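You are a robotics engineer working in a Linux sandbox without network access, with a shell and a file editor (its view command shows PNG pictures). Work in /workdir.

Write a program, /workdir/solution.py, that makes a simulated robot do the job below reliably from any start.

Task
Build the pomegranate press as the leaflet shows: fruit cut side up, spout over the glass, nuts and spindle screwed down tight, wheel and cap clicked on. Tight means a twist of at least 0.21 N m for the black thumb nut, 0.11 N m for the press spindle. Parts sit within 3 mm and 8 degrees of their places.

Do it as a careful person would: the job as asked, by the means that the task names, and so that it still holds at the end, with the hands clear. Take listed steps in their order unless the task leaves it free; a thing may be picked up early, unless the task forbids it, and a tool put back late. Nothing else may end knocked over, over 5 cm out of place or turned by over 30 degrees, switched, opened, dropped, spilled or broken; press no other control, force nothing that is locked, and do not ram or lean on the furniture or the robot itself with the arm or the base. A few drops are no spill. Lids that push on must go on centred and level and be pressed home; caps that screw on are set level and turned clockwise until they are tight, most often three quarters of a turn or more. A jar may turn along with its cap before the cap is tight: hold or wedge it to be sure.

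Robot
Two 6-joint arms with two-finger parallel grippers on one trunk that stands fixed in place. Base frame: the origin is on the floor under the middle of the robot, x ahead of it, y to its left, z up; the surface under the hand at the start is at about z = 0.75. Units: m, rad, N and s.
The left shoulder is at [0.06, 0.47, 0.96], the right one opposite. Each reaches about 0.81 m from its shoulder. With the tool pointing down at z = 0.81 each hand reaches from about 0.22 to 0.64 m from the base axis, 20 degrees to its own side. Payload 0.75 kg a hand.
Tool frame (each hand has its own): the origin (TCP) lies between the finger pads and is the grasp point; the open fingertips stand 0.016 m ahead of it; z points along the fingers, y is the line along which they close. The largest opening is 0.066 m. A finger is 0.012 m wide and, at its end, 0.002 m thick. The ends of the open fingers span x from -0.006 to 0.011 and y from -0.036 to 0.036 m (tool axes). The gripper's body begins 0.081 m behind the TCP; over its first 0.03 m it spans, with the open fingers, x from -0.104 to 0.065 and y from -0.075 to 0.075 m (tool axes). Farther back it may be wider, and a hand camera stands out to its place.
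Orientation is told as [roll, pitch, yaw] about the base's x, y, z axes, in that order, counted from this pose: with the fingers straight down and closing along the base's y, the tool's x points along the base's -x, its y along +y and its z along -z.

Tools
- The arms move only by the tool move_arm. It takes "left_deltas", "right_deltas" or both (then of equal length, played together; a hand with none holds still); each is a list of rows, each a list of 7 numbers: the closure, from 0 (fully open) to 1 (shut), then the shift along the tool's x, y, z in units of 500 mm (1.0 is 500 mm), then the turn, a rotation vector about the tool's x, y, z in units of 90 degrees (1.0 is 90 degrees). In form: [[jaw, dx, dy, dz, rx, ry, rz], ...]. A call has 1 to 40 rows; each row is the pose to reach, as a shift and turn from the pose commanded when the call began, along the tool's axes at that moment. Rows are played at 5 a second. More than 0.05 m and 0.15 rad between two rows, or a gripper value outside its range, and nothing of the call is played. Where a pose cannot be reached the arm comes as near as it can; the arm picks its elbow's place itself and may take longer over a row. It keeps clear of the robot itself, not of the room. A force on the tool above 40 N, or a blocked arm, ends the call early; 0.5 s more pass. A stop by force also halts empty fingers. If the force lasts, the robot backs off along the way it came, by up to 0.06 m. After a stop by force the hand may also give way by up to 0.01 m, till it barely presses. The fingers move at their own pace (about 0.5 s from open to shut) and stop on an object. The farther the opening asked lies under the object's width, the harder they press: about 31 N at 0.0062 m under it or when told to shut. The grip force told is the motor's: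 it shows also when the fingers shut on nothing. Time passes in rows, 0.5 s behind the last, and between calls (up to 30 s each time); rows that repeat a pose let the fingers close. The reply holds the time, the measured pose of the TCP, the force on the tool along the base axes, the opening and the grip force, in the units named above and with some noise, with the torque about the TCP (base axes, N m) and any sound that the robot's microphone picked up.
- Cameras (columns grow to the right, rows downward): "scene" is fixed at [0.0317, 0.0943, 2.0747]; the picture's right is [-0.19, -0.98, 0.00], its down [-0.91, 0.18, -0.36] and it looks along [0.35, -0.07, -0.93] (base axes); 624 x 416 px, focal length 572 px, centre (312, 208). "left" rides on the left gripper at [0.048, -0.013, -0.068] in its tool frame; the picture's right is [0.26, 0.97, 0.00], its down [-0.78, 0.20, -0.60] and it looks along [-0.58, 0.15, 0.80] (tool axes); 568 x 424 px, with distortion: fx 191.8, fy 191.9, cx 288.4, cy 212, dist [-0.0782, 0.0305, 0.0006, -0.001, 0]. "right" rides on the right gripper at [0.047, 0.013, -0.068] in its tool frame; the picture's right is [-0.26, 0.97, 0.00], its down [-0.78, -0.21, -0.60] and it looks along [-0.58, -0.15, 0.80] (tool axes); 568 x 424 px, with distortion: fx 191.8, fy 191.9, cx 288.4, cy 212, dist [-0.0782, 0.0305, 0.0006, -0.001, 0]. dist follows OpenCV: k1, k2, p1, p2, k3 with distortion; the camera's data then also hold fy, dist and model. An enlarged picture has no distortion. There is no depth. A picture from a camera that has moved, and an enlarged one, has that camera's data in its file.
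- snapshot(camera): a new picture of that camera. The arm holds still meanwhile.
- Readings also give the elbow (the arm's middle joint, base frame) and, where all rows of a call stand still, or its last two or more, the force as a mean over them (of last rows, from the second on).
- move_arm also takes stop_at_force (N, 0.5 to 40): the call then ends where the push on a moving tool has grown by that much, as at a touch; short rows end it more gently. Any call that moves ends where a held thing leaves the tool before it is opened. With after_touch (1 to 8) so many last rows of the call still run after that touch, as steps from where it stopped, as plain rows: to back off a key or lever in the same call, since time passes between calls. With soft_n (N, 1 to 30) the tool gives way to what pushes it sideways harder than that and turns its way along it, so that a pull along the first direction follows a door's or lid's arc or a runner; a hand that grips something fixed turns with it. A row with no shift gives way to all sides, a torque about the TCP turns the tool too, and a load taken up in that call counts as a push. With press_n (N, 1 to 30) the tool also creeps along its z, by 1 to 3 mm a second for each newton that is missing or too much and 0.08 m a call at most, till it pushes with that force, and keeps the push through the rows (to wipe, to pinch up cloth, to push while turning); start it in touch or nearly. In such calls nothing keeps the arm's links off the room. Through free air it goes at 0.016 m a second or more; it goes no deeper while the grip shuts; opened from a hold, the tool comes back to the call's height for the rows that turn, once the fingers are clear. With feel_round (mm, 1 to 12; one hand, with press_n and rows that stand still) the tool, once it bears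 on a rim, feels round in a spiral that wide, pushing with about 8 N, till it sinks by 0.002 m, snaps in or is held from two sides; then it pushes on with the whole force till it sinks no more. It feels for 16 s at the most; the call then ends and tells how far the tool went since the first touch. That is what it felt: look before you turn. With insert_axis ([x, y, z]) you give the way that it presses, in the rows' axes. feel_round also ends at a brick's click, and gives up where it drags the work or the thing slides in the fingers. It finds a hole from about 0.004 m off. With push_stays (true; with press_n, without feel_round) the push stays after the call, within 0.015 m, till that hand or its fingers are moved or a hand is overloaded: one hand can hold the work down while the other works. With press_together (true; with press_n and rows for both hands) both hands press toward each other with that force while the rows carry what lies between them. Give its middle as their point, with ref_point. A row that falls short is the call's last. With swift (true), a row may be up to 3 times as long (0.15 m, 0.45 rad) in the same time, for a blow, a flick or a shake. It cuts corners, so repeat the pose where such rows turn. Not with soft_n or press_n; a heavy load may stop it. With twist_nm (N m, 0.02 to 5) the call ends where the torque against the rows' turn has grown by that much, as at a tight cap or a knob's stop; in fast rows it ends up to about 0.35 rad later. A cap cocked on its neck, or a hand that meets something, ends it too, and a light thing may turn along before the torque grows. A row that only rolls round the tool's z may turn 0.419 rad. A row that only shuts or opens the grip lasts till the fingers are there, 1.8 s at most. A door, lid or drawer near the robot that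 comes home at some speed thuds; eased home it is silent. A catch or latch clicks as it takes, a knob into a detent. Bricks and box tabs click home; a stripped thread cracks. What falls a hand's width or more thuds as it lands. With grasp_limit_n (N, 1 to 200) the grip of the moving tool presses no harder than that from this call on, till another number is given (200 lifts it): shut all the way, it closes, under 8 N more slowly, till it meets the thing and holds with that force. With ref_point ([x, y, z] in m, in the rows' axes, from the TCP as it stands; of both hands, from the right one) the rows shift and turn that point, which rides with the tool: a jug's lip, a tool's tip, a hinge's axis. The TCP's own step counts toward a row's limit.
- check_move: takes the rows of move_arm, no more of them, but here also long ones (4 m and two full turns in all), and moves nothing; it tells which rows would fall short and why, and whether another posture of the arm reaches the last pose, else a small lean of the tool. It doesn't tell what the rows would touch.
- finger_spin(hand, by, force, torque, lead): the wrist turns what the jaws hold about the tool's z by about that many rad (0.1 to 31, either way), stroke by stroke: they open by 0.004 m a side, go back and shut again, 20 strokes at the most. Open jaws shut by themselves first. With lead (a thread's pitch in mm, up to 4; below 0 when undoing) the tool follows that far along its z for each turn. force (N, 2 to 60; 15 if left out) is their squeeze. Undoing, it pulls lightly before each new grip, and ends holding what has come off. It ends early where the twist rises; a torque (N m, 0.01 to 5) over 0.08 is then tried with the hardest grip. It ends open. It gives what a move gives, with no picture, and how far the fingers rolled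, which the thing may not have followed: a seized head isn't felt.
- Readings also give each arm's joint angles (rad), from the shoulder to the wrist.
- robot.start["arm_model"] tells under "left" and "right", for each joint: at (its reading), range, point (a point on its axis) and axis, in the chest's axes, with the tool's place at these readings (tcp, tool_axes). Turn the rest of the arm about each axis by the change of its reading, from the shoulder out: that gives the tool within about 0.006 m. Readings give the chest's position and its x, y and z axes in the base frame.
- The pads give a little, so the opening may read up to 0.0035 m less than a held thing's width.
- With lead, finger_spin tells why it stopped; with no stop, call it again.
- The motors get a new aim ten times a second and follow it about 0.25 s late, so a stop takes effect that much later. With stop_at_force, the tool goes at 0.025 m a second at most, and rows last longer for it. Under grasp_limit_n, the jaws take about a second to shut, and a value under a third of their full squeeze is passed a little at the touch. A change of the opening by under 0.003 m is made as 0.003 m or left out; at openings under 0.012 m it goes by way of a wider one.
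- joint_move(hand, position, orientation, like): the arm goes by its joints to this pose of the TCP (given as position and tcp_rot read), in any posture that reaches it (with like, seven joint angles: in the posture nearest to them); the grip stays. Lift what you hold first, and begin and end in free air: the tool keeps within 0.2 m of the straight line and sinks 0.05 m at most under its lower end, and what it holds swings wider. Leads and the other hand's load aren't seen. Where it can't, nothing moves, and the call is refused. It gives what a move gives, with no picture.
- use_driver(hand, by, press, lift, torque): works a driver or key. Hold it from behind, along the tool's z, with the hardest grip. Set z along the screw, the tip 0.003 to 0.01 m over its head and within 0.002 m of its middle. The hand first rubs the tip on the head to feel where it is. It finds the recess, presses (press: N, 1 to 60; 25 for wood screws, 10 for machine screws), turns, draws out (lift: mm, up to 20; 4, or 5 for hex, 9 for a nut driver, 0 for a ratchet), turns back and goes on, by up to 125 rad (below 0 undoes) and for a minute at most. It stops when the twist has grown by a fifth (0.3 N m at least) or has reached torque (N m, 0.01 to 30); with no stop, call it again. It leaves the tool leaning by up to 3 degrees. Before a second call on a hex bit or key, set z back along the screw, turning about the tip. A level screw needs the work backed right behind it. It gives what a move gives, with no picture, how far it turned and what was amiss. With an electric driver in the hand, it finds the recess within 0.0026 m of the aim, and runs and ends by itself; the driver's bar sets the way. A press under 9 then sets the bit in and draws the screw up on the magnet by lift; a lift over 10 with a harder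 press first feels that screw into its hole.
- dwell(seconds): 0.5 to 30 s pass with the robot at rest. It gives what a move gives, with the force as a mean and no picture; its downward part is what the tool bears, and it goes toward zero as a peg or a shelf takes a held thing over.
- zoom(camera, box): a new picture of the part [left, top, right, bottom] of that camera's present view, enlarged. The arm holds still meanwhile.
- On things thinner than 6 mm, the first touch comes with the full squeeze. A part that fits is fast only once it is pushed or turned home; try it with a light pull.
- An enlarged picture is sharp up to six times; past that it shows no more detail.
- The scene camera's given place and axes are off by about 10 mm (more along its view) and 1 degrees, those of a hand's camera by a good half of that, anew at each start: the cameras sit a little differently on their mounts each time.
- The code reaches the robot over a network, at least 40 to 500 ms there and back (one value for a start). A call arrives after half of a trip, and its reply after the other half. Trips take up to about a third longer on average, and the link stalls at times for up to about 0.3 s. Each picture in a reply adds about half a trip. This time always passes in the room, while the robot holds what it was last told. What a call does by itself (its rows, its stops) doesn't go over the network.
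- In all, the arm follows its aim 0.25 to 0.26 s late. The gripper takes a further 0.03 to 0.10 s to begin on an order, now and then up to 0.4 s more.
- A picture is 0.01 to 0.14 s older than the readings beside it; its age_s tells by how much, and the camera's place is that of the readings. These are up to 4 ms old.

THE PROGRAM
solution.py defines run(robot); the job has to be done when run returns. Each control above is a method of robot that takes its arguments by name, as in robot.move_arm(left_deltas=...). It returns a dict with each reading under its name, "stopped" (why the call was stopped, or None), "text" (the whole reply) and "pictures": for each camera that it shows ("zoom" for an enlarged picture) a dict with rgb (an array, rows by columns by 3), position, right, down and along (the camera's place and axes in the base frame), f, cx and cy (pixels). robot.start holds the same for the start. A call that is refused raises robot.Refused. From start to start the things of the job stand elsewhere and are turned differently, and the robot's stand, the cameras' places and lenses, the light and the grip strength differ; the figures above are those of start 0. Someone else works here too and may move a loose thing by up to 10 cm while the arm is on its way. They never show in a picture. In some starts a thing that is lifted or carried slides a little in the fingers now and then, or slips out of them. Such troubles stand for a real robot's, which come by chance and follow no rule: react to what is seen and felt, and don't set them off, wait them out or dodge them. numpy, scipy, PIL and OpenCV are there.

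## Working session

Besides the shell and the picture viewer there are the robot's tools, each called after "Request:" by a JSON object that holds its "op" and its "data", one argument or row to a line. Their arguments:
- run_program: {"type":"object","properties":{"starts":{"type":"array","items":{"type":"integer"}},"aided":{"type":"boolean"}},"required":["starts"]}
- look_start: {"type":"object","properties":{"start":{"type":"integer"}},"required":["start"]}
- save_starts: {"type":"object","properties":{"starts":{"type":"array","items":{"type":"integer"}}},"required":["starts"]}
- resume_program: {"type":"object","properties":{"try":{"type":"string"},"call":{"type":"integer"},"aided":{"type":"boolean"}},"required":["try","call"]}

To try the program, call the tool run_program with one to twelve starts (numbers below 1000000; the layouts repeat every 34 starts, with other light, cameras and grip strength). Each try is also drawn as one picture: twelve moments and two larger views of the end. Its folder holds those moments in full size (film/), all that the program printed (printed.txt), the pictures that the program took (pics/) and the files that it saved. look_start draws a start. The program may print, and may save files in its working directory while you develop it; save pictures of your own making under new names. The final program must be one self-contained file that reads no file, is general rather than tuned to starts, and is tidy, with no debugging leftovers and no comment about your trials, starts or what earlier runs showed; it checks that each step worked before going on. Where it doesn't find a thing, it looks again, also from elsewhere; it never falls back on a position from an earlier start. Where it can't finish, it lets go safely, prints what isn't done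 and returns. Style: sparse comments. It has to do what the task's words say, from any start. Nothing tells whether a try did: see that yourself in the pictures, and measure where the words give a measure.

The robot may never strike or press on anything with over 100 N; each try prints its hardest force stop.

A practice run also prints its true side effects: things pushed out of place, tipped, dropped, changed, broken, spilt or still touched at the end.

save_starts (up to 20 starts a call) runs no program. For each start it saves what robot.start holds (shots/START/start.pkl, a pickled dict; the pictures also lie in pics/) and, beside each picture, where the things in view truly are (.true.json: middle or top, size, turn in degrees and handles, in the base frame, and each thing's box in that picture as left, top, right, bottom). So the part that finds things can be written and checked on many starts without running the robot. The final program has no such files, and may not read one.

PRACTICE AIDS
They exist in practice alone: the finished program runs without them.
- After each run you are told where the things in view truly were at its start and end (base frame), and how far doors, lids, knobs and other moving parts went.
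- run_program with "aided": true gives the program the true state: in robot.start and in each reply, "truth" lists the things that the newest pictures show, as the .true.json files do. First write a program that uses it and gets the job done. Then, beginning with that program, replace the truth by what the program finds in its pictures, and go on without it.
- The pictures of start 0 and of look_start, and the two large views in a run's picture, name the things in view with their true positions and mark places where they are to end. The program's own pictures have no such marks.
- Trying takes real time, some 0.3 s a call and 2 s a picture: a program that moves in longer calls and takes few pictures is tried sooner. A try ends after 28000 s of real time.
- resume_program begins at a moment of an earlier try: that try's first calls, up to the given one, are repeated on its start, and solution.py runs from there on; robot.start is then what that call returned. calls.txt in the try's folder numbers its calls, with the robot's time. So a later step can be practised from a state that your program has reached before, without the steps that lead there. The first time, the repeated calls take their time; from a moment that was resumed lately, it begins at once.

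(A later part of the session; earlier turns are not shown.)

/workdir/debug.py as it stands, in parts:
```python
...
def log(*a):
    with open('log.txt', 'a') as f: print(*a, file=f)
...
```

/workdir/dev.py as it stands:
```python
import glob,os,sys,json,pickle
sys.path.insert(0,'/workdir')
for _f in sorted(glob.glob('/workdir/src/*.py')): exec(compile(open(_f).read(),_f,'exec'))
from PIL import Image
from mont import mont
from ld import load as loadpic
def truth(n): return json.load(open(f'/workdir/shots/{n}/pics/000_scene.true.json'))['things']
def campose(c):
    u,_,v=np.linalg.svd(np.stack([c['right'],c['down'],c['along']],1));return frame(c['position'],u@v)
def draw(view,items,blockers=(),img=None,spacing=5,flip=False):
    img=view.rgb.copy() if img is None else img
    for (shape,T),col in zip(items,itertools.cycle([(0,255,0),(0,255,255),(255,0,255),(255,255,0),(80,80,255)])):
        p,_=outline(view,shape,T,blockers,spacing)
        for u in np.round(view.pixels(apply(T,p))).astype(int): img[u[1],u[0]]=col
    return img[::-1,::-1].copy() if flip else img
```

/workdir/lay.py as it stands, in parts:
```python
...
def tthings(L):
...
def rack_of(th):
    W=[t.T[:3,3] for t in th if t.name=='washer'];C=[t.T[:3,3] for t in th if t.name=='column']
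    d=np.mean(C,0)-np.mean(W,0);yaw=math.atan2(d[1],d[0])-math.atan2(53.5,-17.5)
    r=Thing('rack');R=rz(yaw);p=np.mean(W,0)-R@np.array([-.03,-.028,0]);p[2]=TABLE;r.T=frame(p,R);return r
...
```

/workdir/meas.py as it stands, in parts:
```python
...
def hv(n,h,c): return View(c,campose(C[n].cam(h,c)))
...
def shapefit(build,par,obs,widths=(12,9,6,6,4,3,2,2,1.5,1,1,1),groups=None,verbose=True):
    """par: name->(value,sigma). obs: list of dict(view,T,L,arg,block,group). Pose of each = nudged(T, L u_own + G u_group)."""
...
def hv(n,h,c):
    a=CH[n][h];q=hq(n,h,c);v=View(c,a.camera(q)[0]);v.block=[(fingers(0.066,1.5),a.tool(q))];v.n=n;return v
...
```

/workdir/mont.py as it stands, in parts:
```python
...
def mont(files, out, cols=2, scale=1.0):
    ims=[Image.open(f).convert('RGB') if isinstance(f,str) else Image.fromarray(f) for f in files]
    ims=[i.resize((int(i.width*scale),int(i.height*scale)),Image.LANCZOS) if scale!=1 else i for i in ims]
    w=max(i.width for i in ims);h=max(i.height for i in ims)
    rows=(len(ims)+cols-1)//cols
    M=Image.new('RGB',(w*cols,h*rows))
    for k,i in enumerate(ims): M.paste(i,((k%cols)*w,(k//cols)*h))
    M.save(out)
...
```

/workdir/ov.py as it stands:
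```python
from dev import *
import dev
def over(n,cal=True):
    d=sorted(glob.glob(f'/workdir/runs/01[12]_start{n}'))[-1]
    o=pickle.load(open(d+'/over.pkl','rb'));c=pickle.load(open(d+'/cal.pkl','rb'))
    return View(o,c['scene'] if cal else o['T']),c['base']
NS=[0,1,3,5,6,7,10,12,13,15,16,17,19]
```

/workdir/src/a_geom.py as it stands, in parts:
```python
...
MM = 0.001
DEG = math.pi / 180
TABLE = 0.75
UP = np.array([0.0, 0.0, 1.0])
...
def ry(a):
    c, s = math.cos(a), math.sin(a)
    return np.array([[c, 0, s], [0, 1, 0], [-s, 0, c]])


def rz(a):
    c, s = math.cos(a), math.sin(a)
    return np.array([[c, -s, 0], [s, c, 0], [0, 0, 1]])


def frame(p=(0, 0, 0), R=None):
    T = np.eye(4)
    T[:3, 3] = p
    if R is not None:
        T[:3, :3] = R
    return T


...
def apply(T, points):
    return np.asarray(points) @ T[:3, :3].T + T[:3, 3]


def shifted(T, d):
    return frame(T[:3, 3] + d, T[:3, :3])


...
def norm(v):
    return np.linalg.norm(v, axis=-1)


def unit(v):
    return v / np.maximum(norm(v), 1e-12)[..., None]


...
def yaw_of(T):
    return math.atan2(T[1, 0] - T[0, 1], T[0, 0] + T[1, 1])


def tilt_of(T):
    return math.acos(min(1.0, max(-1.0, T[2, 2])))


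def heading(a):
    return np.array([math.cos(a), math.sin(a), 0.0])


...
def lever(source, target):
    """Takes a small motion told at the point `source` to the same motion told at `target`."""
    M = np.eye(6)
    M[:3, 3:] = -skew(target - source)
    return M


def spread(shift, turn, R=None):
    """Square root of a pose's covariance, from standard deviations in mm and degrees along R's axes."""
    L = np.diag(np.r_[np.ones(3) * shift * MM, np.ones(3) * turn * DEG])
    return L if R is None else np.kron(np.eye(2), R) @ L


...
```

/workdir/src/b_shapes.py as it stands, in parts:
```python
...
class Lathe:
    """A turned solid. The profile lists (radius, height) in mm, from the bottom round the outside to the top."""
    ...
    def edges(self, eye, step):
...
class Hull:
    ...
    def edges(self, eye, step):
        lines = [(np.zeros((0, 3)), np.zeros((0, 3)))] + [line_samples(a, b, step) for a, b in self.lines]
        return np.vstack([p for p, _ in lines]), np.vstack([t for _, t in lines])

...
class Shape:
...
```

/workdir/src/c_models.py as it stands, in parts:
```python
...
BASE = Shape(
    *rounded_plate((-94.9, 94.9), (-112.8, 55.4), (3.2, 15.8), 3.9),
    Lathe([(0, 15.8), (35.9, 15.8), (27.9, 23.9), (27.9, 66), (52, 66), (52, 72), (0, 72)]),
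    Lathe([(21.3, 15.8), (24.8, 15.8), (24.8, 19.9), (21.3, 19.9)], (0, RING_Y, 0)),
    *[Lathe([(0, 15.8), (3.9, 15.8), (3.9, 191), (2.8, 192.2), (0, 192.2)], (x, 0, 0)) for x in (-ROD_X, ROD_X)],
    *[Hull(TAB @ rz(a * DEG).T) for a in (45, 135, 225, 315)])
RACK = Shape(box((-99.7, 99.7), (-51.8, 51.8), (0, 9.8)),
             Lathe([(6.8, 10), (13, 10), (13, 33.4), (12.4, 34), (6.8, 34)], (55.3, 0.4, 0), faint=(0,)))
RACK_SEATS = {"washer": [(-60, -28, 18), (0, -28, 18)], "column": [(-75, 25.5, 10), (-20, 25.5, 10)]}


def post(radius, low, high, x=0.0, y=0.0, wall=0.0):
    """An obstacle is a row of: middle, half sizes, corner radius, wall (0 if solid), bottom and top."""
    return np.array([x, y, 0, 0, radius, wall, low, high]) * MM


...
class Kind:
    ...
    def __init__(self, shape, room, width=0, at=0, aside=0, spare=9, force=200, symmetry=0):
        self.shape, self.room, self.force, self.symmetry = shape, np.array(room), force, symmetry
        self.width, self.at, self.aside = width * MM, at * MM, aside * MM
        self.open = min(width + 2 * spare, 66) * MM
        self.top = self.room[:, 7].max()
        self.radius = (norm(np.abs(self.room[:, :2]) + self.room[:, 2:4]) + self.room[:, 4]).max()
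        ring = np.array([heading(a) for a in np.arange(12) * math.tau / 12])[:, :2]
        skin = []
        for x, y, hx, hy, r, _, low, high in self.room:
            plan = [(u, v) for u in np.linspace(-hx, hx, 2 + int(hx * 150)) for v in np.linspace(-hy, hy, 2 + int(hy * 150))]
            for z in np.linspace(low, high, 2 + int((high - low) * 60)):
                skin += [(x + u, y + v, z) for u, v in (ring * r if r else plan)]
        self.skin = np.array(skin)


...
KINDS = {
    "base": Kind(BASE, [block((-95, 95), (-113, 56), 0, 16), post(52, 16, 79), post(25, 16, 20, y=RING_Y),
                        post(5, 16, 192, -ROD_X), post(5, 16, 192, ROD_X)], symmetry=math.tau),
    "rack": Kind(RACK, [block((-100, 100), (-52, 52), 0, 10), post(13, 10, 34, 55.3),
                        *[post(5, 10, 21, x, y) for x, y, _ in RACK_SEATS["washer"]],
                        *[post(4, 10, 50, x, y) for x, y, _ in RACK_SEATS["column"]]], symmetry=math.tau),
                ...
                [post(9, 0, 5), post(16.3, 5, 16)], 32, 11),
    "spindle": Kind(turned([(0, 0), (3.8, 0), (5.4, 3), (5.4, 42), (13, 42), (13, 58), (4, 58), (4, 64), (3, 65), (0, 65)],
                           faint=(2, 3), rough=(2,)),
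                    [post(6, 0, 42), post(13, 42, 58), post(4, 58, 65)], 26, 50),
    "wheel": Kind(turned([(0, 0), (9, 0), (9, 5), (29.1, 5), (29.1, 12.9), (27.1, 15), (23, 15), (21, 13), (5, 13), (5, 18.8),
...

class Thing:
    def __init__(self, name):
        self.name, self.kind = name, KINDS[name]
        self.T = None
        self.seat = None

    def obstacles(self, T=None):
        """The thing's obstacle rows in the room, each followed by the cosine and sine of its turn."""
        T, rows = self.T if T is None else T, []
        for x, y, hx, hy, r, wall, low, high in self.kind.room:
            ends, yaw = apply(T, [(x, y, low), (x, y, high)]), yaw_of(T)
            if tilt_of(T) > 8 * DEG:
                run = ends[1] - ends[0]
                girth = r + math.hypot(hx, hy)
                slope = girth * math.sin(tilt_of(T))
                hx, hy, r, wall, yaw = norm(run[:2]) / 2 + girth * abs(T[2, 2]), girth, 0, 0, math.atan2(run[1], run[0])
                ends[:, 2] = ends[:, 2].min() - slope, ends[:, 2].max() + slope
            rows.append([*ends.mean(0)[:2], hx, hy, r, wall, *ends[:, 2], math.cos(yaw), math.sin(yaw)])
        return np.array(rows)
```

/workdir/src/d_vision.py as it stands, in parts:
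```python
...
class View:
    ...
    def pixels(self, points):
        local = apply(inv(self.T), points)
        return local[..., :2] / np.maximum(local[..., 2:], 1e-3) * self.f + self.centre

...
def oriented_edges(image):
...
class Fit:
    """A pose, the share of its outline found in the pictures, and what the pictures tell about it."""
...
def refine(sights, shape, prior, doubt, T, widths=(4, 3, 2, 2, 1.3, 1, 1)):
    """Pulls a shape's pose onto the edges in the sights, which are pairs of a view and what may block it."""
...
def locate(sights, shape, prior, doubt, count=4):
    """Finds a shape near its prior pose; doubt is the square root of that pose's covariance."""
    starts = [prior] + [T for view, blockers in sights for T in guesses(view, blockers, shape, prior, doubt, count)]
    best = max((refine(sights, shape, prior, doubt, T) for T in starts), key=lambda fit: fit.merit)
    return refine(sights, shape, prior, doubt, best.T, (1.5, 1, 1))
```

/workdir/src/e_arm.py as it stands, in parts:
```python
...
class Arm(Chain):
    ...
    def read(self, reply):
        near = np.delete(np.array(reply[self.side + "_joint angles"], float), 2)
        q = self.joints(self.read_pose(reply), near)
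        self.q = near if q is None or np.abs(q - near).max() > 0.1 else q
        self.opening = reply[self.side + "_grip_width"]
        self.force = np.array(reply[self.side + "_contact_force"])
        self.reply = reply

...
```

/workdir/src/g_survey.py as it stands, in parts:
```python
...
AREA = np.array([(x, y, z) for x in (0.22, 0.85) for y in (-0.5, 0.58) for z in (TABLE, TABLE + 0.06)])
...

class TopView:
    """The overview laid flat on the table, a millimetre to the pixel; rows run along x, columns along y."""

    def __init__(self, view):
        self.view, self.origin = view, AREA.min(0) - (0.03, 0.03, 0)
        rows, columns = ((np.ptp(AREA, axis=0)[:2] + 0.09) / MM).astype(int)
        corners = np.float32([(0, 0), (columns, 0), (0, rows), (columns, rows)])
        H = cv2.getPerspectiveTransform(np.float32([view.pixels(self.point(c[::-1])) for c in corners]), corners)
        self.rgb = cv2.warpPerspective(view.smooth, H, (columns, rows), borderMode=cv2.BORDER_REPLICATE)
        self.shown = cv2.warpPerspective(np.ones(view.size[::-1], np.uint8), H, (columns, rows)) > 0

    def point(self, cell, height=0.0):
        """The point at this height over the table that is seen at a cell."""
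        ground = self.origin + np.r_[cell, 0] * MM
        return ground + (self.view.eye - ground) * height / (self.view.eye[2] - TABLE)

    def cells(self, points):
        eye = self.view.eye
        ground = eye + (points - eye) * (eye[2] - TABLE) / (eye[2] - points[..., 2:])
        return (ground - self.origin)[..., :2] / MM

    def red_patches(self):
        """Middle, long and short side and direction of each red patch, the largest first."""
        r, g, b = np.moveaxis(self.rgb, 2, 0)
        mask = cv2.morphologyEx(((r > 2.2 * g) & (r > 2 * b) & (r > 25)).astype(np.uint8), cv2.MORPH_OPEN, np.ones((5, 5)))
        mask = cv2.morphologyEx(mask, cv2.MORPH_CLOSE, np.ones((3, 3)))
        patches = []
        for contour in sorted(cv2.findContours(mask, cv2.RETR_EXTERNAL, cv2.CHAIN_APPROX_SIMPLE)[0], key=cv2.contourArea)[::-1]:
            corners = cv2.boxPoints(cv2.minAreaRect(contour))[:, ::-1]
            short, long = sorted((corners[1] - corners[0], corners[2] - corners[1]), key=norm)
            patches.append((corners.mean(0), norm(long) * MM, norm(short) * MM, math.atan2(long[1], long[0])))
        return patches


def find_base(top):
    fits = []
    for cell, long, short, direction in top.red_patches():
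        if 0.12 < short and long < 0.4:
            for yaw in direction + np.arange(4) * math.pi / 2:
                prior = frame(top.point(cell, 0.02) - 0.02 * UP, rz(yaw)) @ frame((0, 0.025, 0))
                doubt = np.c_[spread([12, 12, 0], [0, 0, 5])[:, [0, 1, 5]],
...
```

View /workdir/v/a.png

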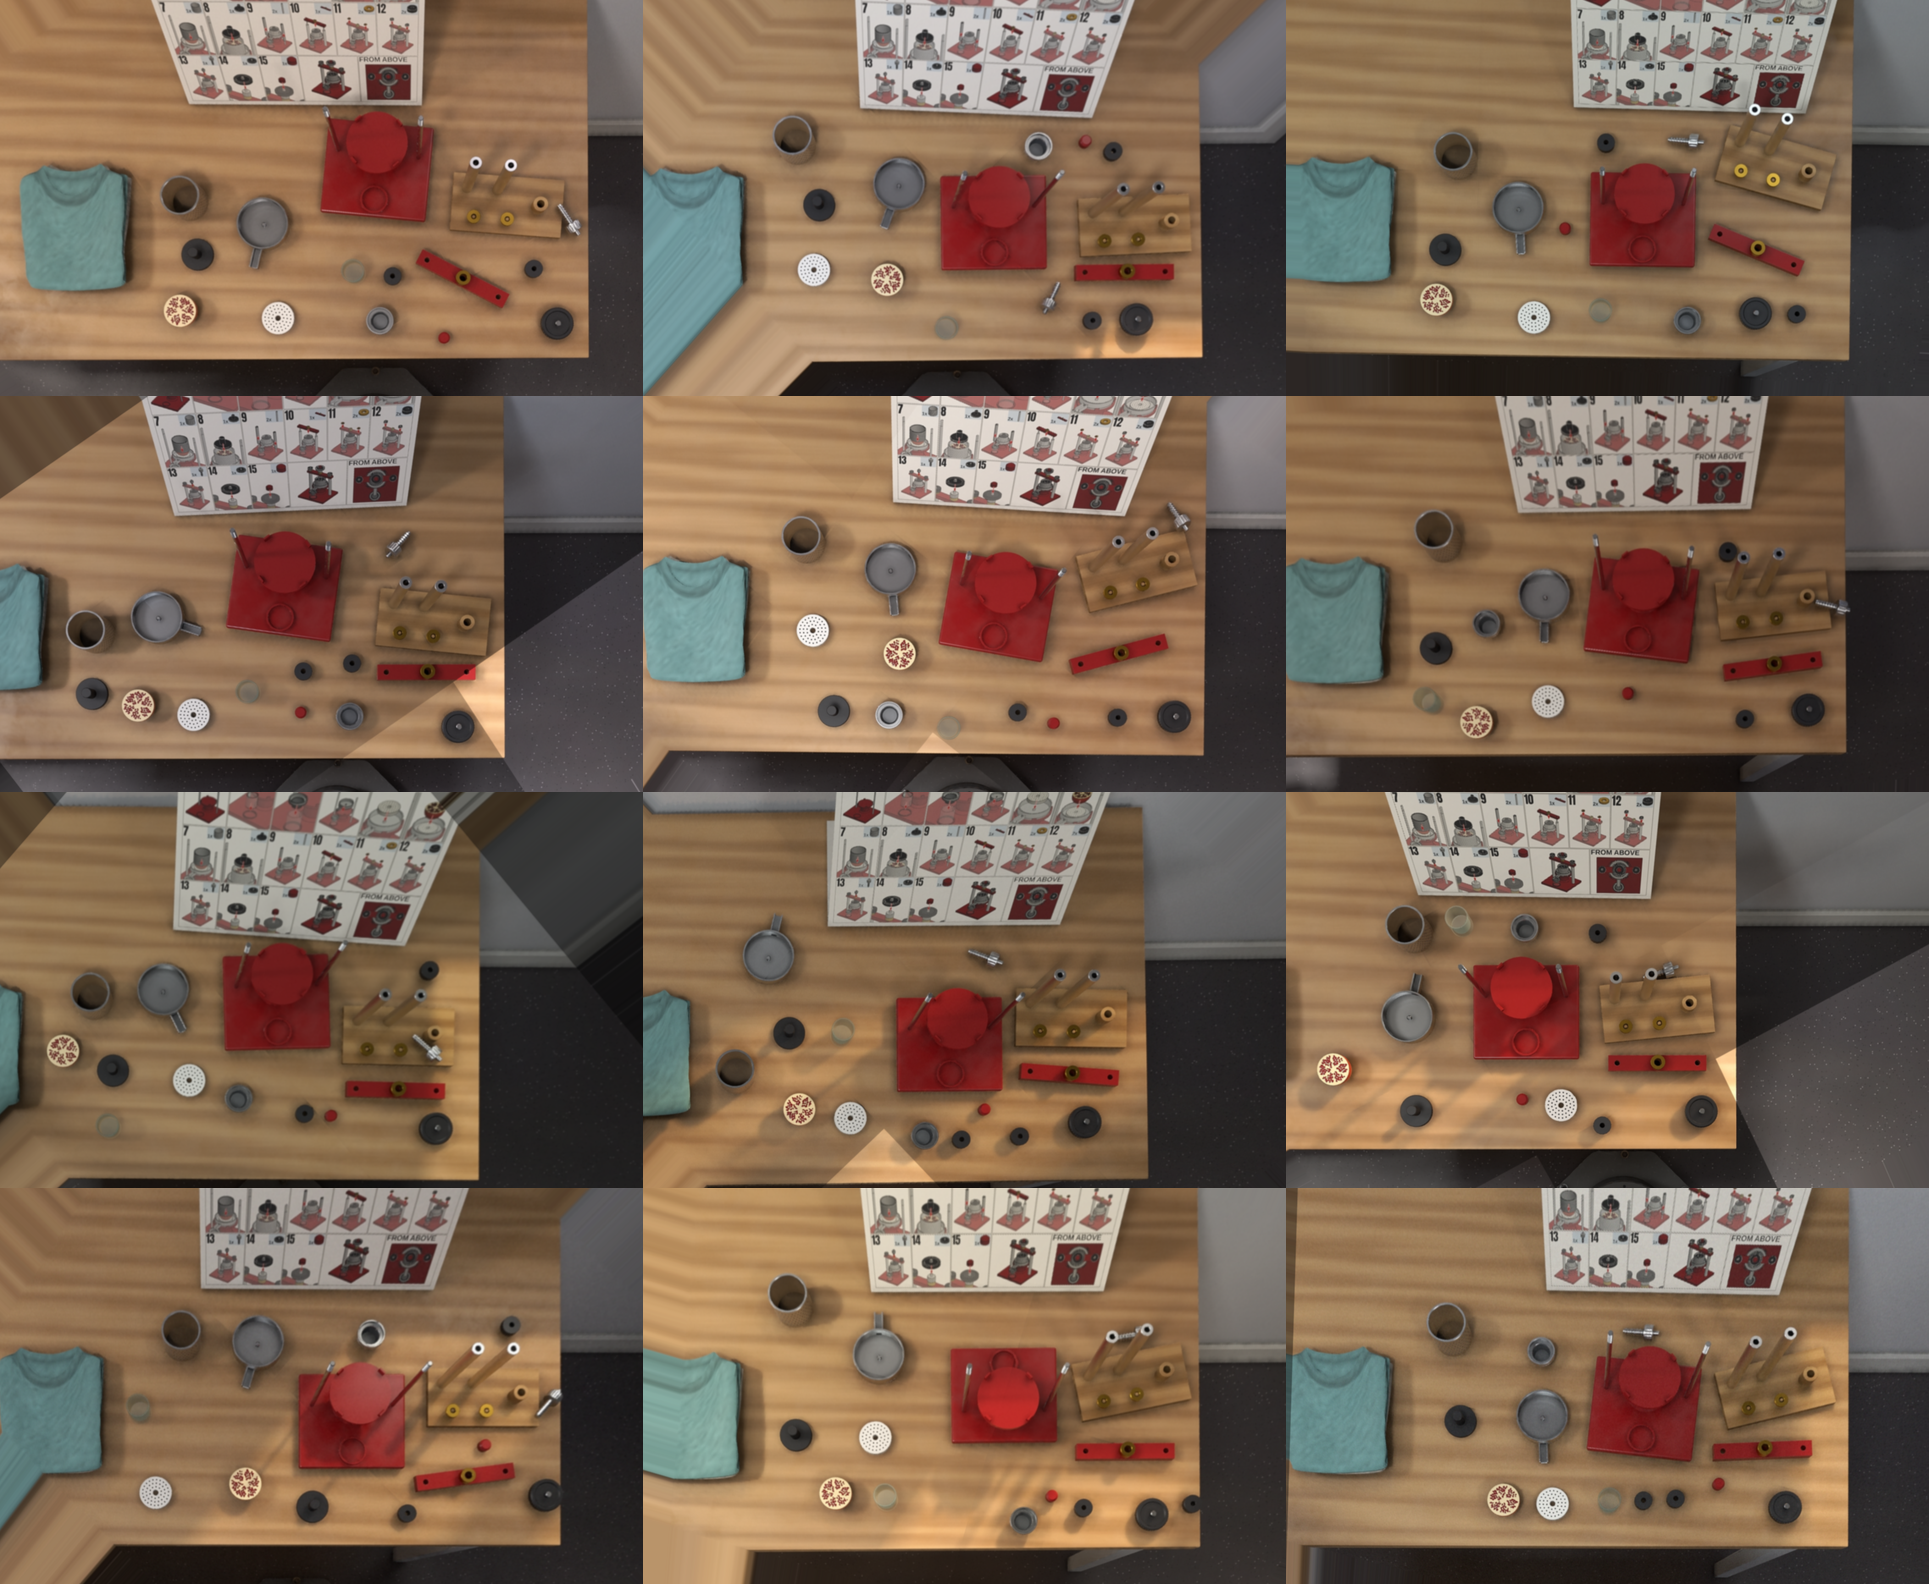

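```bash
cd /workdir && python - <<'EOF'
p='/workdir/src/g_survey.py';s=open(p).read()
s=s[:s.index('class TopView')]+'''class TopView:
    """The overview laid flat on the table, a millimetre to the pixel; rows run along x, columns along y."""

    def __init__(self, view):
        self.view, self.origin = view, AREA.min(0) - (0.03, 0.03, 0)
        self.size = ((np.ptp(AREA, axis=0)[1::-1] + 0.09) / MM).astype(int)
        corners = np.float32([(0, 0), (1, 0), (0, 1), (1, 1)] * self.size)
        H = cv2.getPerspectiveTransform(np.float32([view.pixels(self.point(c[::-1])) for c in corners]), corners)
        self.rgb = cv2.warpPerspective(view.smooth, H, self.size, borderMode=cv2.BORDER_REPLICATE)
        shown = cv2.warpPerspective(np.ones(view.size[::-1], np.uint8), H, self.size) > 0
        r, g, b = np.moveaxis(np.log(self.rgb + 4), 2, 0)
        middle = slice(100, 450), slice(300, 1000)
        warmth, blush = (v - np.median(v[middle]) for v in (r - b, r - g))
        wood = shown & (np.abs(warmth) < 0.3) & (np.abs(blush) < 0.15)
        light = cv2.blur(g * wood, (121, 121)) / np.maximum(cv2.blur(wood * np.float32(1), (121, 121)), 1e-3)
        grey = warmth < -0.35
        self.colours = {"wood": wood, "grey": grey, "red": (blush > 0.4) & (warmth > 0), "any": shown,
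                        "black": grey & (g < light - 0.15), "white": grey & (g > light + 0.2),
                        "steel": grey & (g > light - 0.7), "clear": (warmth < -0.06) & (warmth > -0.6) & (blush < 0),
                        "brass": (warmth > 0.1) & (blush < 0.1), "pith": (g > light + 0.1) | (blush > 0.3)}
        self.edges = oriented_edges(self.rgb)

    def point(self, cell, height=0.0):
        """The point at this height over the table that is seen at a cell."""
        ground = self.origin + np.r_[cell, 0] * MM
        return ground + (self.view.eye - ground) * height / (self.view.eye[2] - TABLE)

    def cells(self, points):
        eye = self.view.eye
        ground = eye + (points - eye) * (eye[2] - TABLE) / (eye[2] - points[..., 2:])
        return (ground - self.origin)[..., :2] / MM

    def at_height(self, image, height):
        """Moves what an image shows at this height (mm) to the cells that lie right under it."""
        a, b = (self.cells(self.origin + np.array([k, k, height]) * MM)[::-1] for k in (0, 1))
        return cv2.warpAffine(image, np.c_[np.diag(b - a), a], self.size, flags=cv2.INTER_LINEAR | cv2.WARP_INVERSE_MAP)

    def gain(self, height):
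        return 1 / (1 - height * MM / (self.view.eye[2] - TABLE))

    def circles(self, radius, height):
        """For each cell, how well a level circle of this radius and height (mm) stands over it."""
        total = 0
        for k in range(48):
            dx, dy = heading(k * math.tau / 48)[:2] * radius * self.gain(height)
            total = total + np.roll(self.edges[(k + 1) // 2 % 12], (-round(dy), -round(dx)), (0, 1))
        return self.at_height(total / 48, height)

    def share(self, colour, inner, outer, height):
        """For each cell, the share of a level ring over it that has this colour."""
        n = int(outer * self.gain(height)) + 1
        radius = np.hypot(*np.mgrid[-n:n + 1, -n:n + 1]) / self.gain(height)
        kernel = np.float32((radius >= inner) & (radius <= outer))
        return self.at_height(cv2.filter2D(np.float32(self.colours[colour]), -1, kernel / kernel.sum()), height)

    def likeness(self, name):
        rims, colour, *ring = LOOKS[name]
        return np.mean([self.circles(*rim) for rim in rims], 0) * np.minimum(0.15 + 1.2 * self.share(colour, *ring), 1)

    def peaks(self, image, count):
        found = np.argwhere((image == maximum_filter(image, 15)) & (image > 0.3 * image.max()))
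        return [(image[tuple(cell)], self.point(cell)) for cell in found[np.argsort(-image[tuple(found.T)])[:count]]]

    def cover(self, things, margin=3):
        """The cells at which these things are seen."""
        mask = np.zeros(self.size[::-1], np.uint8)
        for thing in things:
            for skin in thing.kind.skins:
                cv2.fillConvexPoly(mask, cv2.convexHull(np.int32(self.cells(apply(thing.T, skin))[:, ::-1])), 1)
        return cv2.dilate(mask, np.ones((2 * margin + 1,) * 2)) > 0

    def patches(self, mask, gaps=3, specks=5):
        """Middle cell, long and short side, direction and area of each patch of a mask, the largest first."""
        mask = cv2.morphologyEx(mask.astype(np.uint8), cv2.MORPH_CLOSE, np.ones((gaps, gaps)))
        mask = cv2.morphologyEx(mask, cv2.MORPH_OPEN, np.ones((specks, specks)))
        found = []
        for contour in cv2.findContours(mask, cv2.RETR_EXTERNAL, cv2.CHAIN_APPROX_SIMPLE)[0]:
            corners = cv2.boxPoints(cv2.minAreaRect(contour))[:, ::-1]
            short, long = sorted((corners[1] - corners[0], corners[2] - corners[1]), key=norm)
            found.append((corners.mean(0), norm(long) * MM, norm(short) * MM, math.atan2(long[1], long[0]),
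                          cv2.contourArea(contour) * MM ** 2))
        return sorted(found, key=lambda patch: -patch[4])

    def table(self):
        """The outline of the table's top, in cells."""
        wood = cv2.morphologyEx(self.colours["wood"].astype(np.uint8), cv2.MORPH_OPEN, np.ones((7, 7)))
        return cv2.convexHull(max(cv2.findContours(wood, cv2.RETR_EXTERNAL, cv2.CHAIN_APPROX_SIMPLE)[0], key=cv2.contourArea))

    def fit(self, shape, T, others=(), shift=2.0, turn=0.0):
        doubt = spread([shift, shift, 1.5], [0.1, 0.1, turn + 0.01])
        return refine([(self.view, [(t.kind.shape, t.T) for t in others])], shape, T, doubt, T, (3, 2, 1.5, 1, 1))


# Rims (radius, height) of each round thing; then its colour and the ring (radii, height) that has this colour.
LOOKS = {
    "pan": ([(46, 19.5), (43.2, 19.5)], "steel", 8, 36, 4),
    "basket": ([(34, 49.5), (30.6, 49.5)], "steel", 31, 33.5, 50),
    "disc": ([(29, 8.5)], "white", 7, 27, 9),
    "fruit": ([(28.1, 26.2)], "pith", 0, 27, 26),
    "wheel": ([(29.1, 13), (29.1, 5), (4.5, 19)], "black", 8, 26, 13),
    "plate": ([(29, 5), (29, 0), (9, 29.5)], "black", 0, 26, 6),
    "strainer": ([(24.6, 21.5), (16.4, 16)], "steel", 0, 24, 18),
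    "nut": ([(16, 15.5), (4.5, 15.5)], "black", 6, 14, 16),
    "cap": ([(10.2, 11.5), (10.1, 0)], "red", 0, 8, 12),
    "glass": ([(19.8, 41.5), (20, 0), (17, 7.3)], "clear", 0, 15, 20),
    "washer": ([(12, 3.5), (4.6, 3.5)], "brass", 6, 11, 4),
    "bush": ([(13, 25.5), (6.6, 25.5)], "red", 15, 30, 14),
}


def find_base(top):
    fits = []
    for cell, long, short, direction, _ in top.patches(top.colours["red"]):
        if 0.12 < short and long < 0.4:
            for yaw in direction + np.arange(4) * math.pi / 2:
                prior = frame(top.point(cell, 0.02) - 0.02 * UP, rz(yaw)) @ frame((0, 0.025, 0))
                doubt = np.c_[spread([12, 12, 0], [0, 0, 5])[:, [0, 1, 5]],
                              np.r_[unit(prior[:3, 3] - top.view.eye) * 0.02, 0, 0, 0], spread(0, 0.7)[:, 3:5]]
                fits.append(locate([(top.view, ())], BASE, prior, doubt))
    best = max(fits, key=lambda fit: fit.merit, default=None)
    return best if best and best.score > 0.3 else None


def find_rack(top):
    """Finds the rack by the washers, the tops of the columns and the holder on it."""
    marks = [(top.circles(12, 21.5), RACK_SEATS["washer"]), (top.circles(13, 33.5) + top.circles(6.8, 34), [HOLDER]),
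             ((top.circles(9.5, 149.5) + top.circles(4.5, 149.5)) / 2, RACK_SEATS["column"])]
    marks = [(cv2.dilate(image, np.ones((2, 2)), anchor=(0, 0))[::2, ::2], seats) for image, seats in marks]
    options = []
    for yaw in np.arange(0, 360, 1.5) * DEG:
        total = sum(np.roll(image, -np.round(rz(yaw)[:2] @ seat / 2).astype(int), (0, 1)) for image, seats in marks for seat in seats)
        options.append((total.max(), frame(top.point(2 * np.array(np.unravel_index(total.argmax(), total.shape))), rz(yaw))))
    fits = [top.fit(LOADED_RACK, T, turn=1.5) for _, T in sorted(options, key=lambda option: -option[0])[:6]]
    return max(fits, key=lambda fit: fit.score)


def turned_to(top, point, colour, marks):
    """The upright pose at a point that lays the most of these marks (mm) on a colour."""
    poses = [frame(point, rz(yaw)) for yaw in np.arange(0, 360, 2) * DEG]
    cells = [np.clip(top.cells(apply(T, np.array(marks) * MM)), 0, top.size[::-1] - 1).astype(int) for T in poses]
    hits = np.array([top.colours[colour][tuple(c.T)].mean() for c in cells])
    hits = sum(np.roll(hits, k) for k in range(-2, 3)) / 5
    return poses[hits.argmax()], hits.max()


def find_standing(top, name, others, count=6):
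    """Upright poses at which a thing of this name may stand, with a rating of each."""
    kind, found = KINDS[name], []
    for likeness, point in top.peaks(top.likeness("bush" if name == "crossbar" else name), count):
        T, backing = frame(point), 1.0
        if name == "crossbar":
            T, backing = turned_to(top, point, "red", [(s * x, y, 14) for s in (-1, 1) for x in (25, 40, 55, 84) for y in (-10, 10)])
        elif name == "pan":
            T, _ = turned_to(top, point, "grey", [(x, -y, 10) for y in range(52, 80, 4) for x in (-6, 0, 6)])
        fit = top.fit(kind.shape, T, others, turn=2.0 if kind.symmetry else 0.0)
        found.append((backing * math.sqrt(max(likeness, 0) * fit.score), frame((*fit.T[:2, 3], TABLE), rz(yaw_of(fit.T)))))
    return found


def lying(point, yaw, slope, kind):
    """The pose of a long thing whose grip is at the point, its top end toward yaw and raised by the slope."""
    return frame(point, rz(yaw) @ ry(math.pi / 2 - slope)) @ frame((0, 0, -kind.at))


def find_lying(top, name, others, spots):
    """The best fit of a long thing that lies at one of these spots."""
    kind, fits = KINDS[name], []
    sights = [(top.view, [(t.kind.shape, t.T) for t in others])]
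    for point, yaw in itertools.product(spots, np.arange(12) * math.tau / 12):
        T = lying(point + UP * kind.width / 2, yaw, 8 * DEG * (name == "spindle"), kind)
        T = shifted(T, (point - apply(T, kind.shape.middle)) * (1, 1, 0))
        about = lever(apply(T, kind.shape.middle), T[:3, 3]) @ spread([8, 8, 3], [0, 6, 10], rz(yaw))[:, [0, 1, 2, 4, 5]]
        fits.append(locate(sights, kind.shape, T, about, 1))
    return max(fits, key=lambda fit: fit.score * min(1, fit.count / 20), default=Fit(frame()))
'''
open(p,'w').write(s)
p='/workdir/src/c_models.py';s=open(p).read()
s=s.replace('''RACK_SEATS = {"washer": [(-60, -28, 18), (0, -28, 18)], "column": [(-75, 25.5, 10), (-20, 25.5, 10)]}
''','''RACK_SEATS = {"washer": [(-60, -28, 18), (0, -28, 18)], "column": [(-75, 25.5, 10), (-20, 25.5, 10)]}
HOLDER = (55.3, 0.4, 10)
''')
s=s.replace("(55.3, 0.4, 0), faint=(0,)))","(55.3, 0.4, 0), faint=(0,)))")
s=s.replace('''        skin = []
        for x, y, hx''','''        self.skins = []
        for x, y, hx''')
s=s.replace('''            for z in np.linspace(low, high, 2 + int((high - low) * 60)):
                skin += [(x + u, y + v, z) for u, v in (ring * r if r else plan)]
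        self.skin = np.array(skin)''','''            levels = np.linspace(low, high, 2 + int((high - low) * 60))
            self.skins.append(np.array([(x + u, y + v, z) for z in levels for u, v in (ring * r if r else plan)]))
        self.skin = np.vstack(self.skins)''')
s=s.replace('''

class Thing:''','''LOADED_RACK = Shape(*RACK.solids, *[Lathe(KINDS[name].shape.solids[0].profile / MM, at, faint=(0,))
                                    for name, seats in RACK_SEATS.items() for at in seats])


class Thing:''')
open(p,'w').write(s)
EOF
cat > t.py <<'EOF'
from ov import *
from lay import *
import time
for n in NS:
    v,B=over(n);t0=time.time();top=TopView(v);th=tthings(truth(n));base=Thing('base');base.T=B
    d=B[:3,3]-th[0].T[:3,3];d[2]=0
    f=find_rack(top);r=rack_of(th);s=f'{n:2d} rack {f.score:.2f}/{norm(f.T[:2,3]-r.T[:2,3]-d[:2])*1e3:.0f}'
    for name in ('pan','basket','disc','fruit','wheel','plate','strainer','nut','cap','glass','crossbar'):
        F=sorted(find_standing(top,name,[base]),key=lambda x:-x[0])
        P=[t.T[:3,3]+d for t in th if t.name==name]
        s+=f' {name[:4]} '+','.join(('*' if P and min(norm(T[:2,3]-p[:2]) for p in P)<0.008 else '')+f'{sc*100:.0f}' for sc,T in F[:3 if name=='nut' else 2])
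    print(s,'%.1f'%(time.time()-t0))
EOF
python t.py
```

```text
 0 rack 0.75/3 pan *48,17 bask *59,19 disc *65,24 frui *73,61 whee 54,29 plat *52,31 stra *54,23 nut *68,*67,36 cap 53,25 glas *40,25 cros *52,7 1.8
 1 rack 0.73/1 pan *47,18 bask *57,19 disc *68,22 frui 73,*72 whee 55,29 plat *51,37 stra *66,24 nut *64,*63,40 cap 66,21 glas 35,31 cros *47,11 1.7
 3 rack 0.58/3 pan *50,17 bask *60,18 disc *70,23 frui 74,*70 whee 47,32 plat *54,33 stra *62 nut *64,*58,40 cap 48,30 glas 28,27 cros *44,9 1.7
 5 rack 0.73/4 pan *50,17 bask *62,23 disc *69,23 frui *72,65 whee 57,33 plat *54,37 stra *54,22 nut *66,*63,36 cap 51,21 glas *30,26 cros *59,5 1.7
 6 rack 0.70/1 pan *54,18 bask *66,23 disc *69,33 frui 77,*72 whee 52,29 plat *52,37 stra *58,23 nut *69,*68,37 cap 65,22 glas 34,*33 cros *45,14 1.8
 7 rack 0.63/2 pan *47,17 bask *61,18 disc *68,23 frui *76,74 whee 50,37 plat *58,34 stra *61,22 nut *66,*60,32 cap 53,22 glas 37,34 cros *45,10 1.8
10 rack 0.63/2 pan *44,17 bask *59,20 disc *69,26 frui 72,*72 whee 48,27 plat *49,31 stra *45,26 nut *63,*59,34 cap 47,29 glas *43,22 cros *46,11 1.8
12 rack 0.59/2 pan *50,22 bask *58,20 disc *70,27 frui *76,75 whee 47,37 plat *59,36 stra *51,27 nut *64,*63,35 cap 48,20 glas *30,26 cros *43,10 1.8
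13 rack 0.63/3 pan *53,21 bask *58,18 disc *70,23 frui *74,62 whee 49,31 plat *56,34 stra *50,23 nut *64,*61,32 cap 51,22 glas *40,25 cros *46,8 1.8
15 rack 0.77/1 pan *50,19 bask *62,22 disc *70,23 frui *78,75 whee 54,32 plat *54,42 stra *59,26 nut *76,*64,38 cap 58,25 glas *51,33 cros *47,15 1.9
16 rack 0.73/1 pan *44,17 bask *59,19 disc *71 frui 74,*70 whee 46,36 plat *54,29 stra *54,26 nut *68,*57,36 cap 50,29 glas *35,26 cros *45,15 1.8
17 rack 0.60/1 pan *50,23 bask *54,21 disc *68,25 frui *74,73 whee 48,29 plat *50,34 stra *50,27 nut *63,*48,31 cap 45,29 glas *38,27 cros *47,12 1.8
19 rack 0.63/1 pan *45,16 bask *58,17 disc *68 frui *75,73 whee 47,26 plat *47,31 stra *53,24 nut *61,*59,38 cap 50,30 glas *25,24 cros *47,8 1.7
```

```bash
cd /workdir && cat > t.py <<'EOF'
from ov import *
from lay import *
ims=[]
for n in NS:
    v,B=over(n);top=TopView(v);th=tthings(truth(n));d=B[:3,3]-th[0].T[:3,3];d[2]=0
    for name in ('glass','spindle'):
        p=[t.T[:3,3] for t in th if t.name==name][0]+d;p[2]=TABLE+0.02
        c=np.round(top.cells(p)).astype(int);L=np.log(top.rgb+4);a=L[c[0]-45:c[0]+46,c[1]-45:c[1]+46];r=np.hypot(*np.mgrid[-45:46,-45:46])
        if name=='glass':
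            e=np.median(a[r<12],0)-np.median(a[r>35],0);print(n,'warm %.2f blush %.2f g %.2f'%(e[0]-e[2],e[0]-e[1],e[1]))
        u=np.round(v.pixels(p)).astype(int);ims.append((name,cv2.resize(v.rgb[u[1]-55:u[1]+55,u[0]-55:u[0]+55],None,fx=2,fy=2,interpolation=cv2.INTER_CUBIC)))
mont([i for k,i in ims if k=='glass'][:7]+[i for k,i in ims if k=='spindle'],'v/a.png',7)
EOF
python t.py
```

```text
0 warm -0.28 blush -0.15 g 0.07
1 warm -0.30 blush -0.14 g -0.10
3 warm -0.26 blush -0.12 g -0.14
5 warm -0.29 blush -0.15 g -0.00
6 warm -0.30 blush -0.15 g -0.08
7 warm -0.24 blush -0.10 g -0.14
10 warm -0.24 blush -0.12 g -0.08
12 warm -0.28 blush -0.14 g -0.01
13 warm -0.25 blush -0.13 g 0.08
15 warm -0.33 blush -0.17 g 0.24
16 warm -0.26 blush -0.13 g -0.05
17 warm -0.29 blush -0.15 g 0.11
19 warm -0.26 blush -0.14 g -0.01
```

View /workdir/v/a.png

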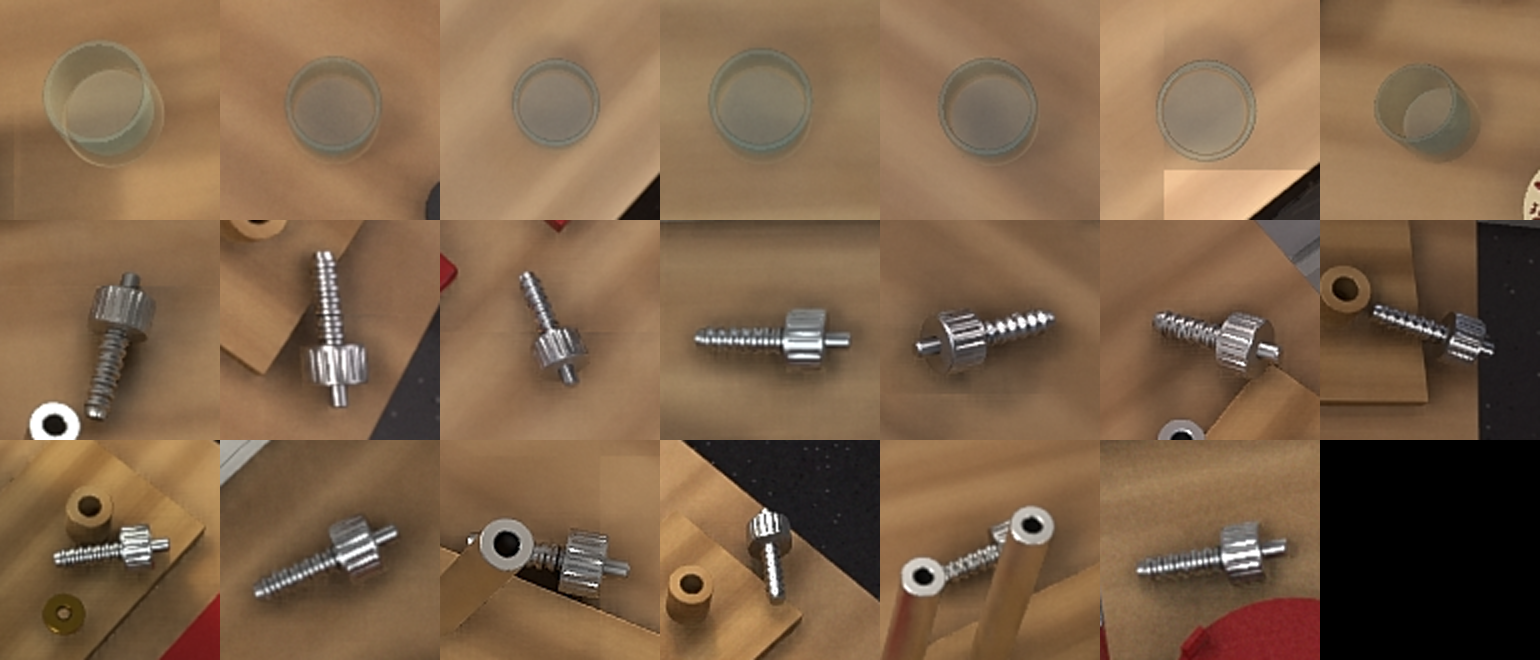

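```bash
cd /workdir && python - <<'EOF'
p='/workdir/src/g_survey.py';s=open(p).read()
s=s.replace('"clear": (warmth < -0.06) & (warmth > -0.6) & (blush < 0),','"clear": (abs(warmth + 0.28) < 0.14) & (abs(blush + 0.14) < 0.08),')
s=s.replace('''"brass": (warmth > 0.1) & (blush < 0.1), "pith": (g > light + 0.1) | (blush > 0.3)}''','''"brass": (warmth > 0.1) & (blush < 0.1), "seeds": cv2.dilate(np.uint8(blush > 0.25), np.ones((7, 7))) > 0}''')
s=s.replace('"pith", 0, 27, 26','"seeds", 8, 22, 26')
s=s.replace('''        wood = shown & (np.abs(warmth) < 0.3) & (np.abs(blush) < 0.15)''','''        wood = shown & (abs(warmth) < 0.22) & (abs(blush) < 0.12)''')
open(p,'w').write(s)
p='/workdir/src/c_models.py';s=open(p).read()
s=s.replace('''[(0, 0), (3.8, 0), (5.4, 3), (5.4, 42), (13, 42), (13, 58), (4, 58), (4, 64), (3, 65), (0, 65)]''','''[(0, 0), (3.8, 0), (5.4, 3), (5.4, 38), (13, 38), (13, 54), (4, 54), (4, 64), (3, 65), (0, 65)]''')
s=s.replace("[post(6, 0, 42), post(13, 42, 58), post(4, 58, 65)], 26, 50)","[post(6, 0, 38), post(13, 38, 54), post(4, 54, 65)], 26, 46)")
open(p,'w').write(s)
EOF
cat > t.py <<'EOF'
from ov import *
from lay import *
from meas import shapefit
import time
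obs=[];ims=[]
for n in NS:
    v,B=over(n);top=TopView(v);th=tthings(truth(n));d=B[:3,3]-th[0].T[:3,3];d[2]=0
    t=[t for t in th if t.name=='spindle'][0];p=t.T[:3,3]+d;p[2]=TABLE
    others=[o for o in th if o.name=='column']
    for o in others:o.T=shifted(o.T,d)
    t0=time.time();f=find_lying(top,'spindle',others,[p]);print(n,'%.2f %d %.1fs tilt %.0f (%d)'%(f.score,f.count,time.time()-t0,tilt_of(f.T)/DEG,t.t['tilt']),(apply(f.T,KINDS['spindle'].shape.middle)-t.t['centre']-d)*1e3)
    if n not in(15,17): obs.append(dict(view=v,T=f.T,L=spread([2,2,2],[3,3,3])))
    u=np.round(v.pixels(p)).astype(int);ims.append(cv2.resize(draw(v,[(KINDS['spindle'].shape,f.T)],spacing=3)[u[1]-55:u[1]+55,u[0]-55:u[0]+55],None,fx=2,fy=2,interpolation=cv2.INTER_CUBIC))
mont(ims,'v/a.png',7)
def build(p,_): return Shape(Lathe([(0,0),(p['r0'],0),(p['r1'],p['z0']),(p['r1'],p['z1']),(p['R'],p['z1']),(p['R'],p['z2']),(p['r2'],p['z2']),(p['r2'],65),(0,65)],faint=(2,3)))
shapefit(build,dict(r0=(3.8,1),r1=(5.4,1),z0=(3,1),z1=(38,2),R=(13,1),z2=(54,2),r2=(4,1)),obs,widths=(3,3,2,2,1.5,1,1,1))
EOF
python t.py
```

```text
0 0.50 48 0.3s tilt 84 (79) [-2.   -2.46 -2.53]
1 0.33 43 0.3s tilt 91 (94) [-0.62  0.22 -2.34]
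3 0.38 39 0.2s tilt 87 (79) [ 4.29 12.99 -0.84]
5 0.35 44 0.2s tilt 74 (79) [-20.08 -11.17  -3.1 ]
6 0.37 41 0.3s tilt 75 (79) [ 8.97  8.57 -1.36]
7 0.35 36 0.3s tilt 76 (70) [-6.7   6.4  -5.55]
10 0.35 41 0.2s tilt 76 (96) [-1.28  7.38 -3.81]
12 0.38 54 0.2s tilt 83 (79) [  5.85  13.95 -10.47]
13 0.37 44 0.3s tilt 85 (79) [-0.92  3.54 -1.43]
15 0.52 29 0.3s tilt 84 (79) [-0.5  -0.29 -0.59]
16 0.49 40 0.2s tilt 95 (94) [ 0.78 -2.02 -2.82]
17 0.43 21 0.2s tilt 86 (79) [ -8.61 -15.84   0.22]
19 0.37 35 0.3s tilt 90 (79) [-11.88  28.53  -2.  ]
score 0.33 min 0.25 r0=3.98±0.28 r1=4.47±0.15 z0=2.87±0.94 z1=38.09±0.18 R=12.80±0.16 z2=53.78±0.19 r2=2.82±0.22
```

View /workdir/v/a.png

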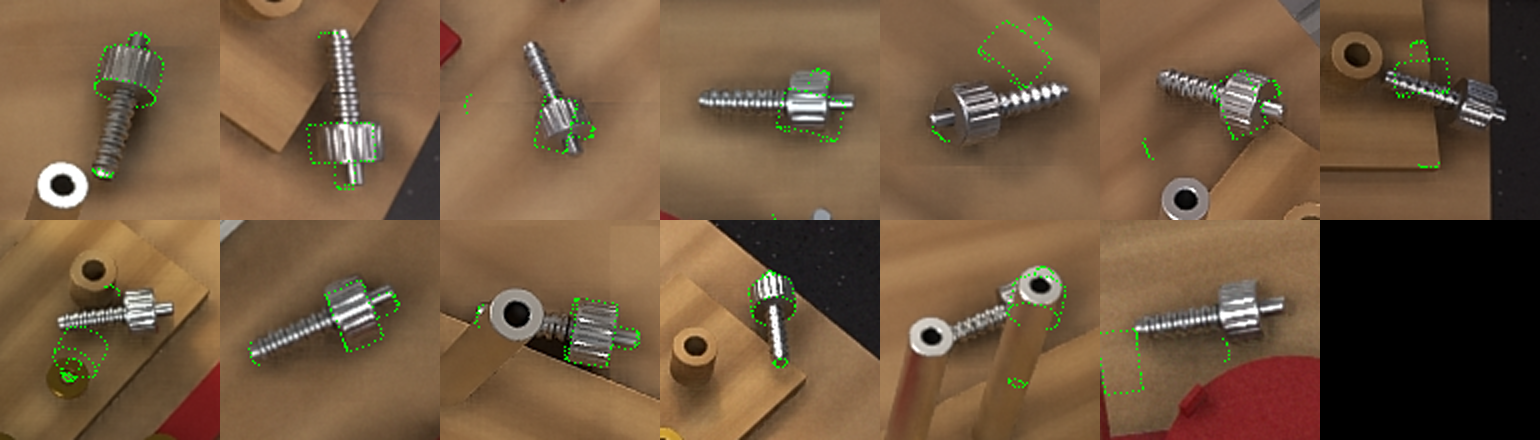

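```bash
cd /workdir && cat > t.py <<'EOF'
from meas import *
import glob
ims=[]
t=[t for t in truth(14) if 'spindle' in t['name']][0];print(t)
for f in sorted(glob.glob('runs/008_start14/pics/*_zoom.png')):
    i=int(os.path.basename(f)[:3])
    if i<110: continue
    c=loadpic(f);v=hv(14,'right',c);u=v.pixels(np.array(t['centre']))
    if norm(u-v.size/2)<120 and c['f']/norm(v.eye-t['centre'])>2500: ims.append(v.rgb[::-1,::-1].copy());print(i)
t=[t for t in truth(0) if 'spindle' in t['name']][0]
for i,d in enumerate(D0):
    if d['h']=='right' and 'dist' not in d['pic']:
        v=hv(0,'right',d['pic']);u=v.pixels(np.array(t['centre']))
        if norm(u-v.size/2)<120 and v.f/norm(v.eye-t['centre'])>2500: ims.append(v.rgb[::-1,::-1].copy());print('D0',i)
out=[]
for im in ims[:3]:
    L=np.log(cv2.GaussianBlur(im.astype(np.float32),(0,0),1.5)+4);w=L[...,0]-L[...,2];w-=np.median(w)
    out+=[im,np.dstack([np.uint8(np.clip(-w/0.7,0,1)*255)]*3)]
mont(out[::2]+out[1::2],'v/a.png',len(out)//2,0.9)
EOF
python t.py
```

```text
{'name': 'press spindle', 'centre': [0.65, -0.168, 0.762], 'size': [0.026, 0.026, 0.065], 'yaw': 142.0, 'tilt': 79, 'foot_top_z': [0.743, 0.78], 'box': [380, 81, 399, 105]}Traceback (most recent call last):
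  File "/workdir/t.py", line 8, in <module>
    c=loadpic(f);v=hv(14,'right',c);u=v.pixels(np.array(t['centre']))
                   ~~^^^^^^^^^^^^^^
  File "/workdir/meas.py", line 81, in hv
    a=CH[n][h];q=hq(n,h,c);v=View(c,a.camera(q)[0]);v.block=[(fingers(0.066,1.5),a.tool(q))];v.n=n;return v
                                    ~~~~~~~~^^^
  File "/workdir/src/e_arm.py", line 97, in camera
    T, points, axes = self.links(q + self.misreading(q))
                                     ~~~~~~~~~~~~~~~^^^
  File "/workdir/src/e_arm.py", line 75, in misreading
    error[1:5] += self.errors[6:10] * self.loads(q)
                                      ~~~~~~~~~~^^^
  File "/workdir/src/e_arm.py", line 66, in loads
    T, points, axes = self.links(q)
                      ~~~~~~~~~~^^^
  File "/workdir/src/e_arm.py", line 38, in links
    waist = rz(s * q[0])
                   ~^^^
TypeError: 'NoneType' object is not subscriptable
```

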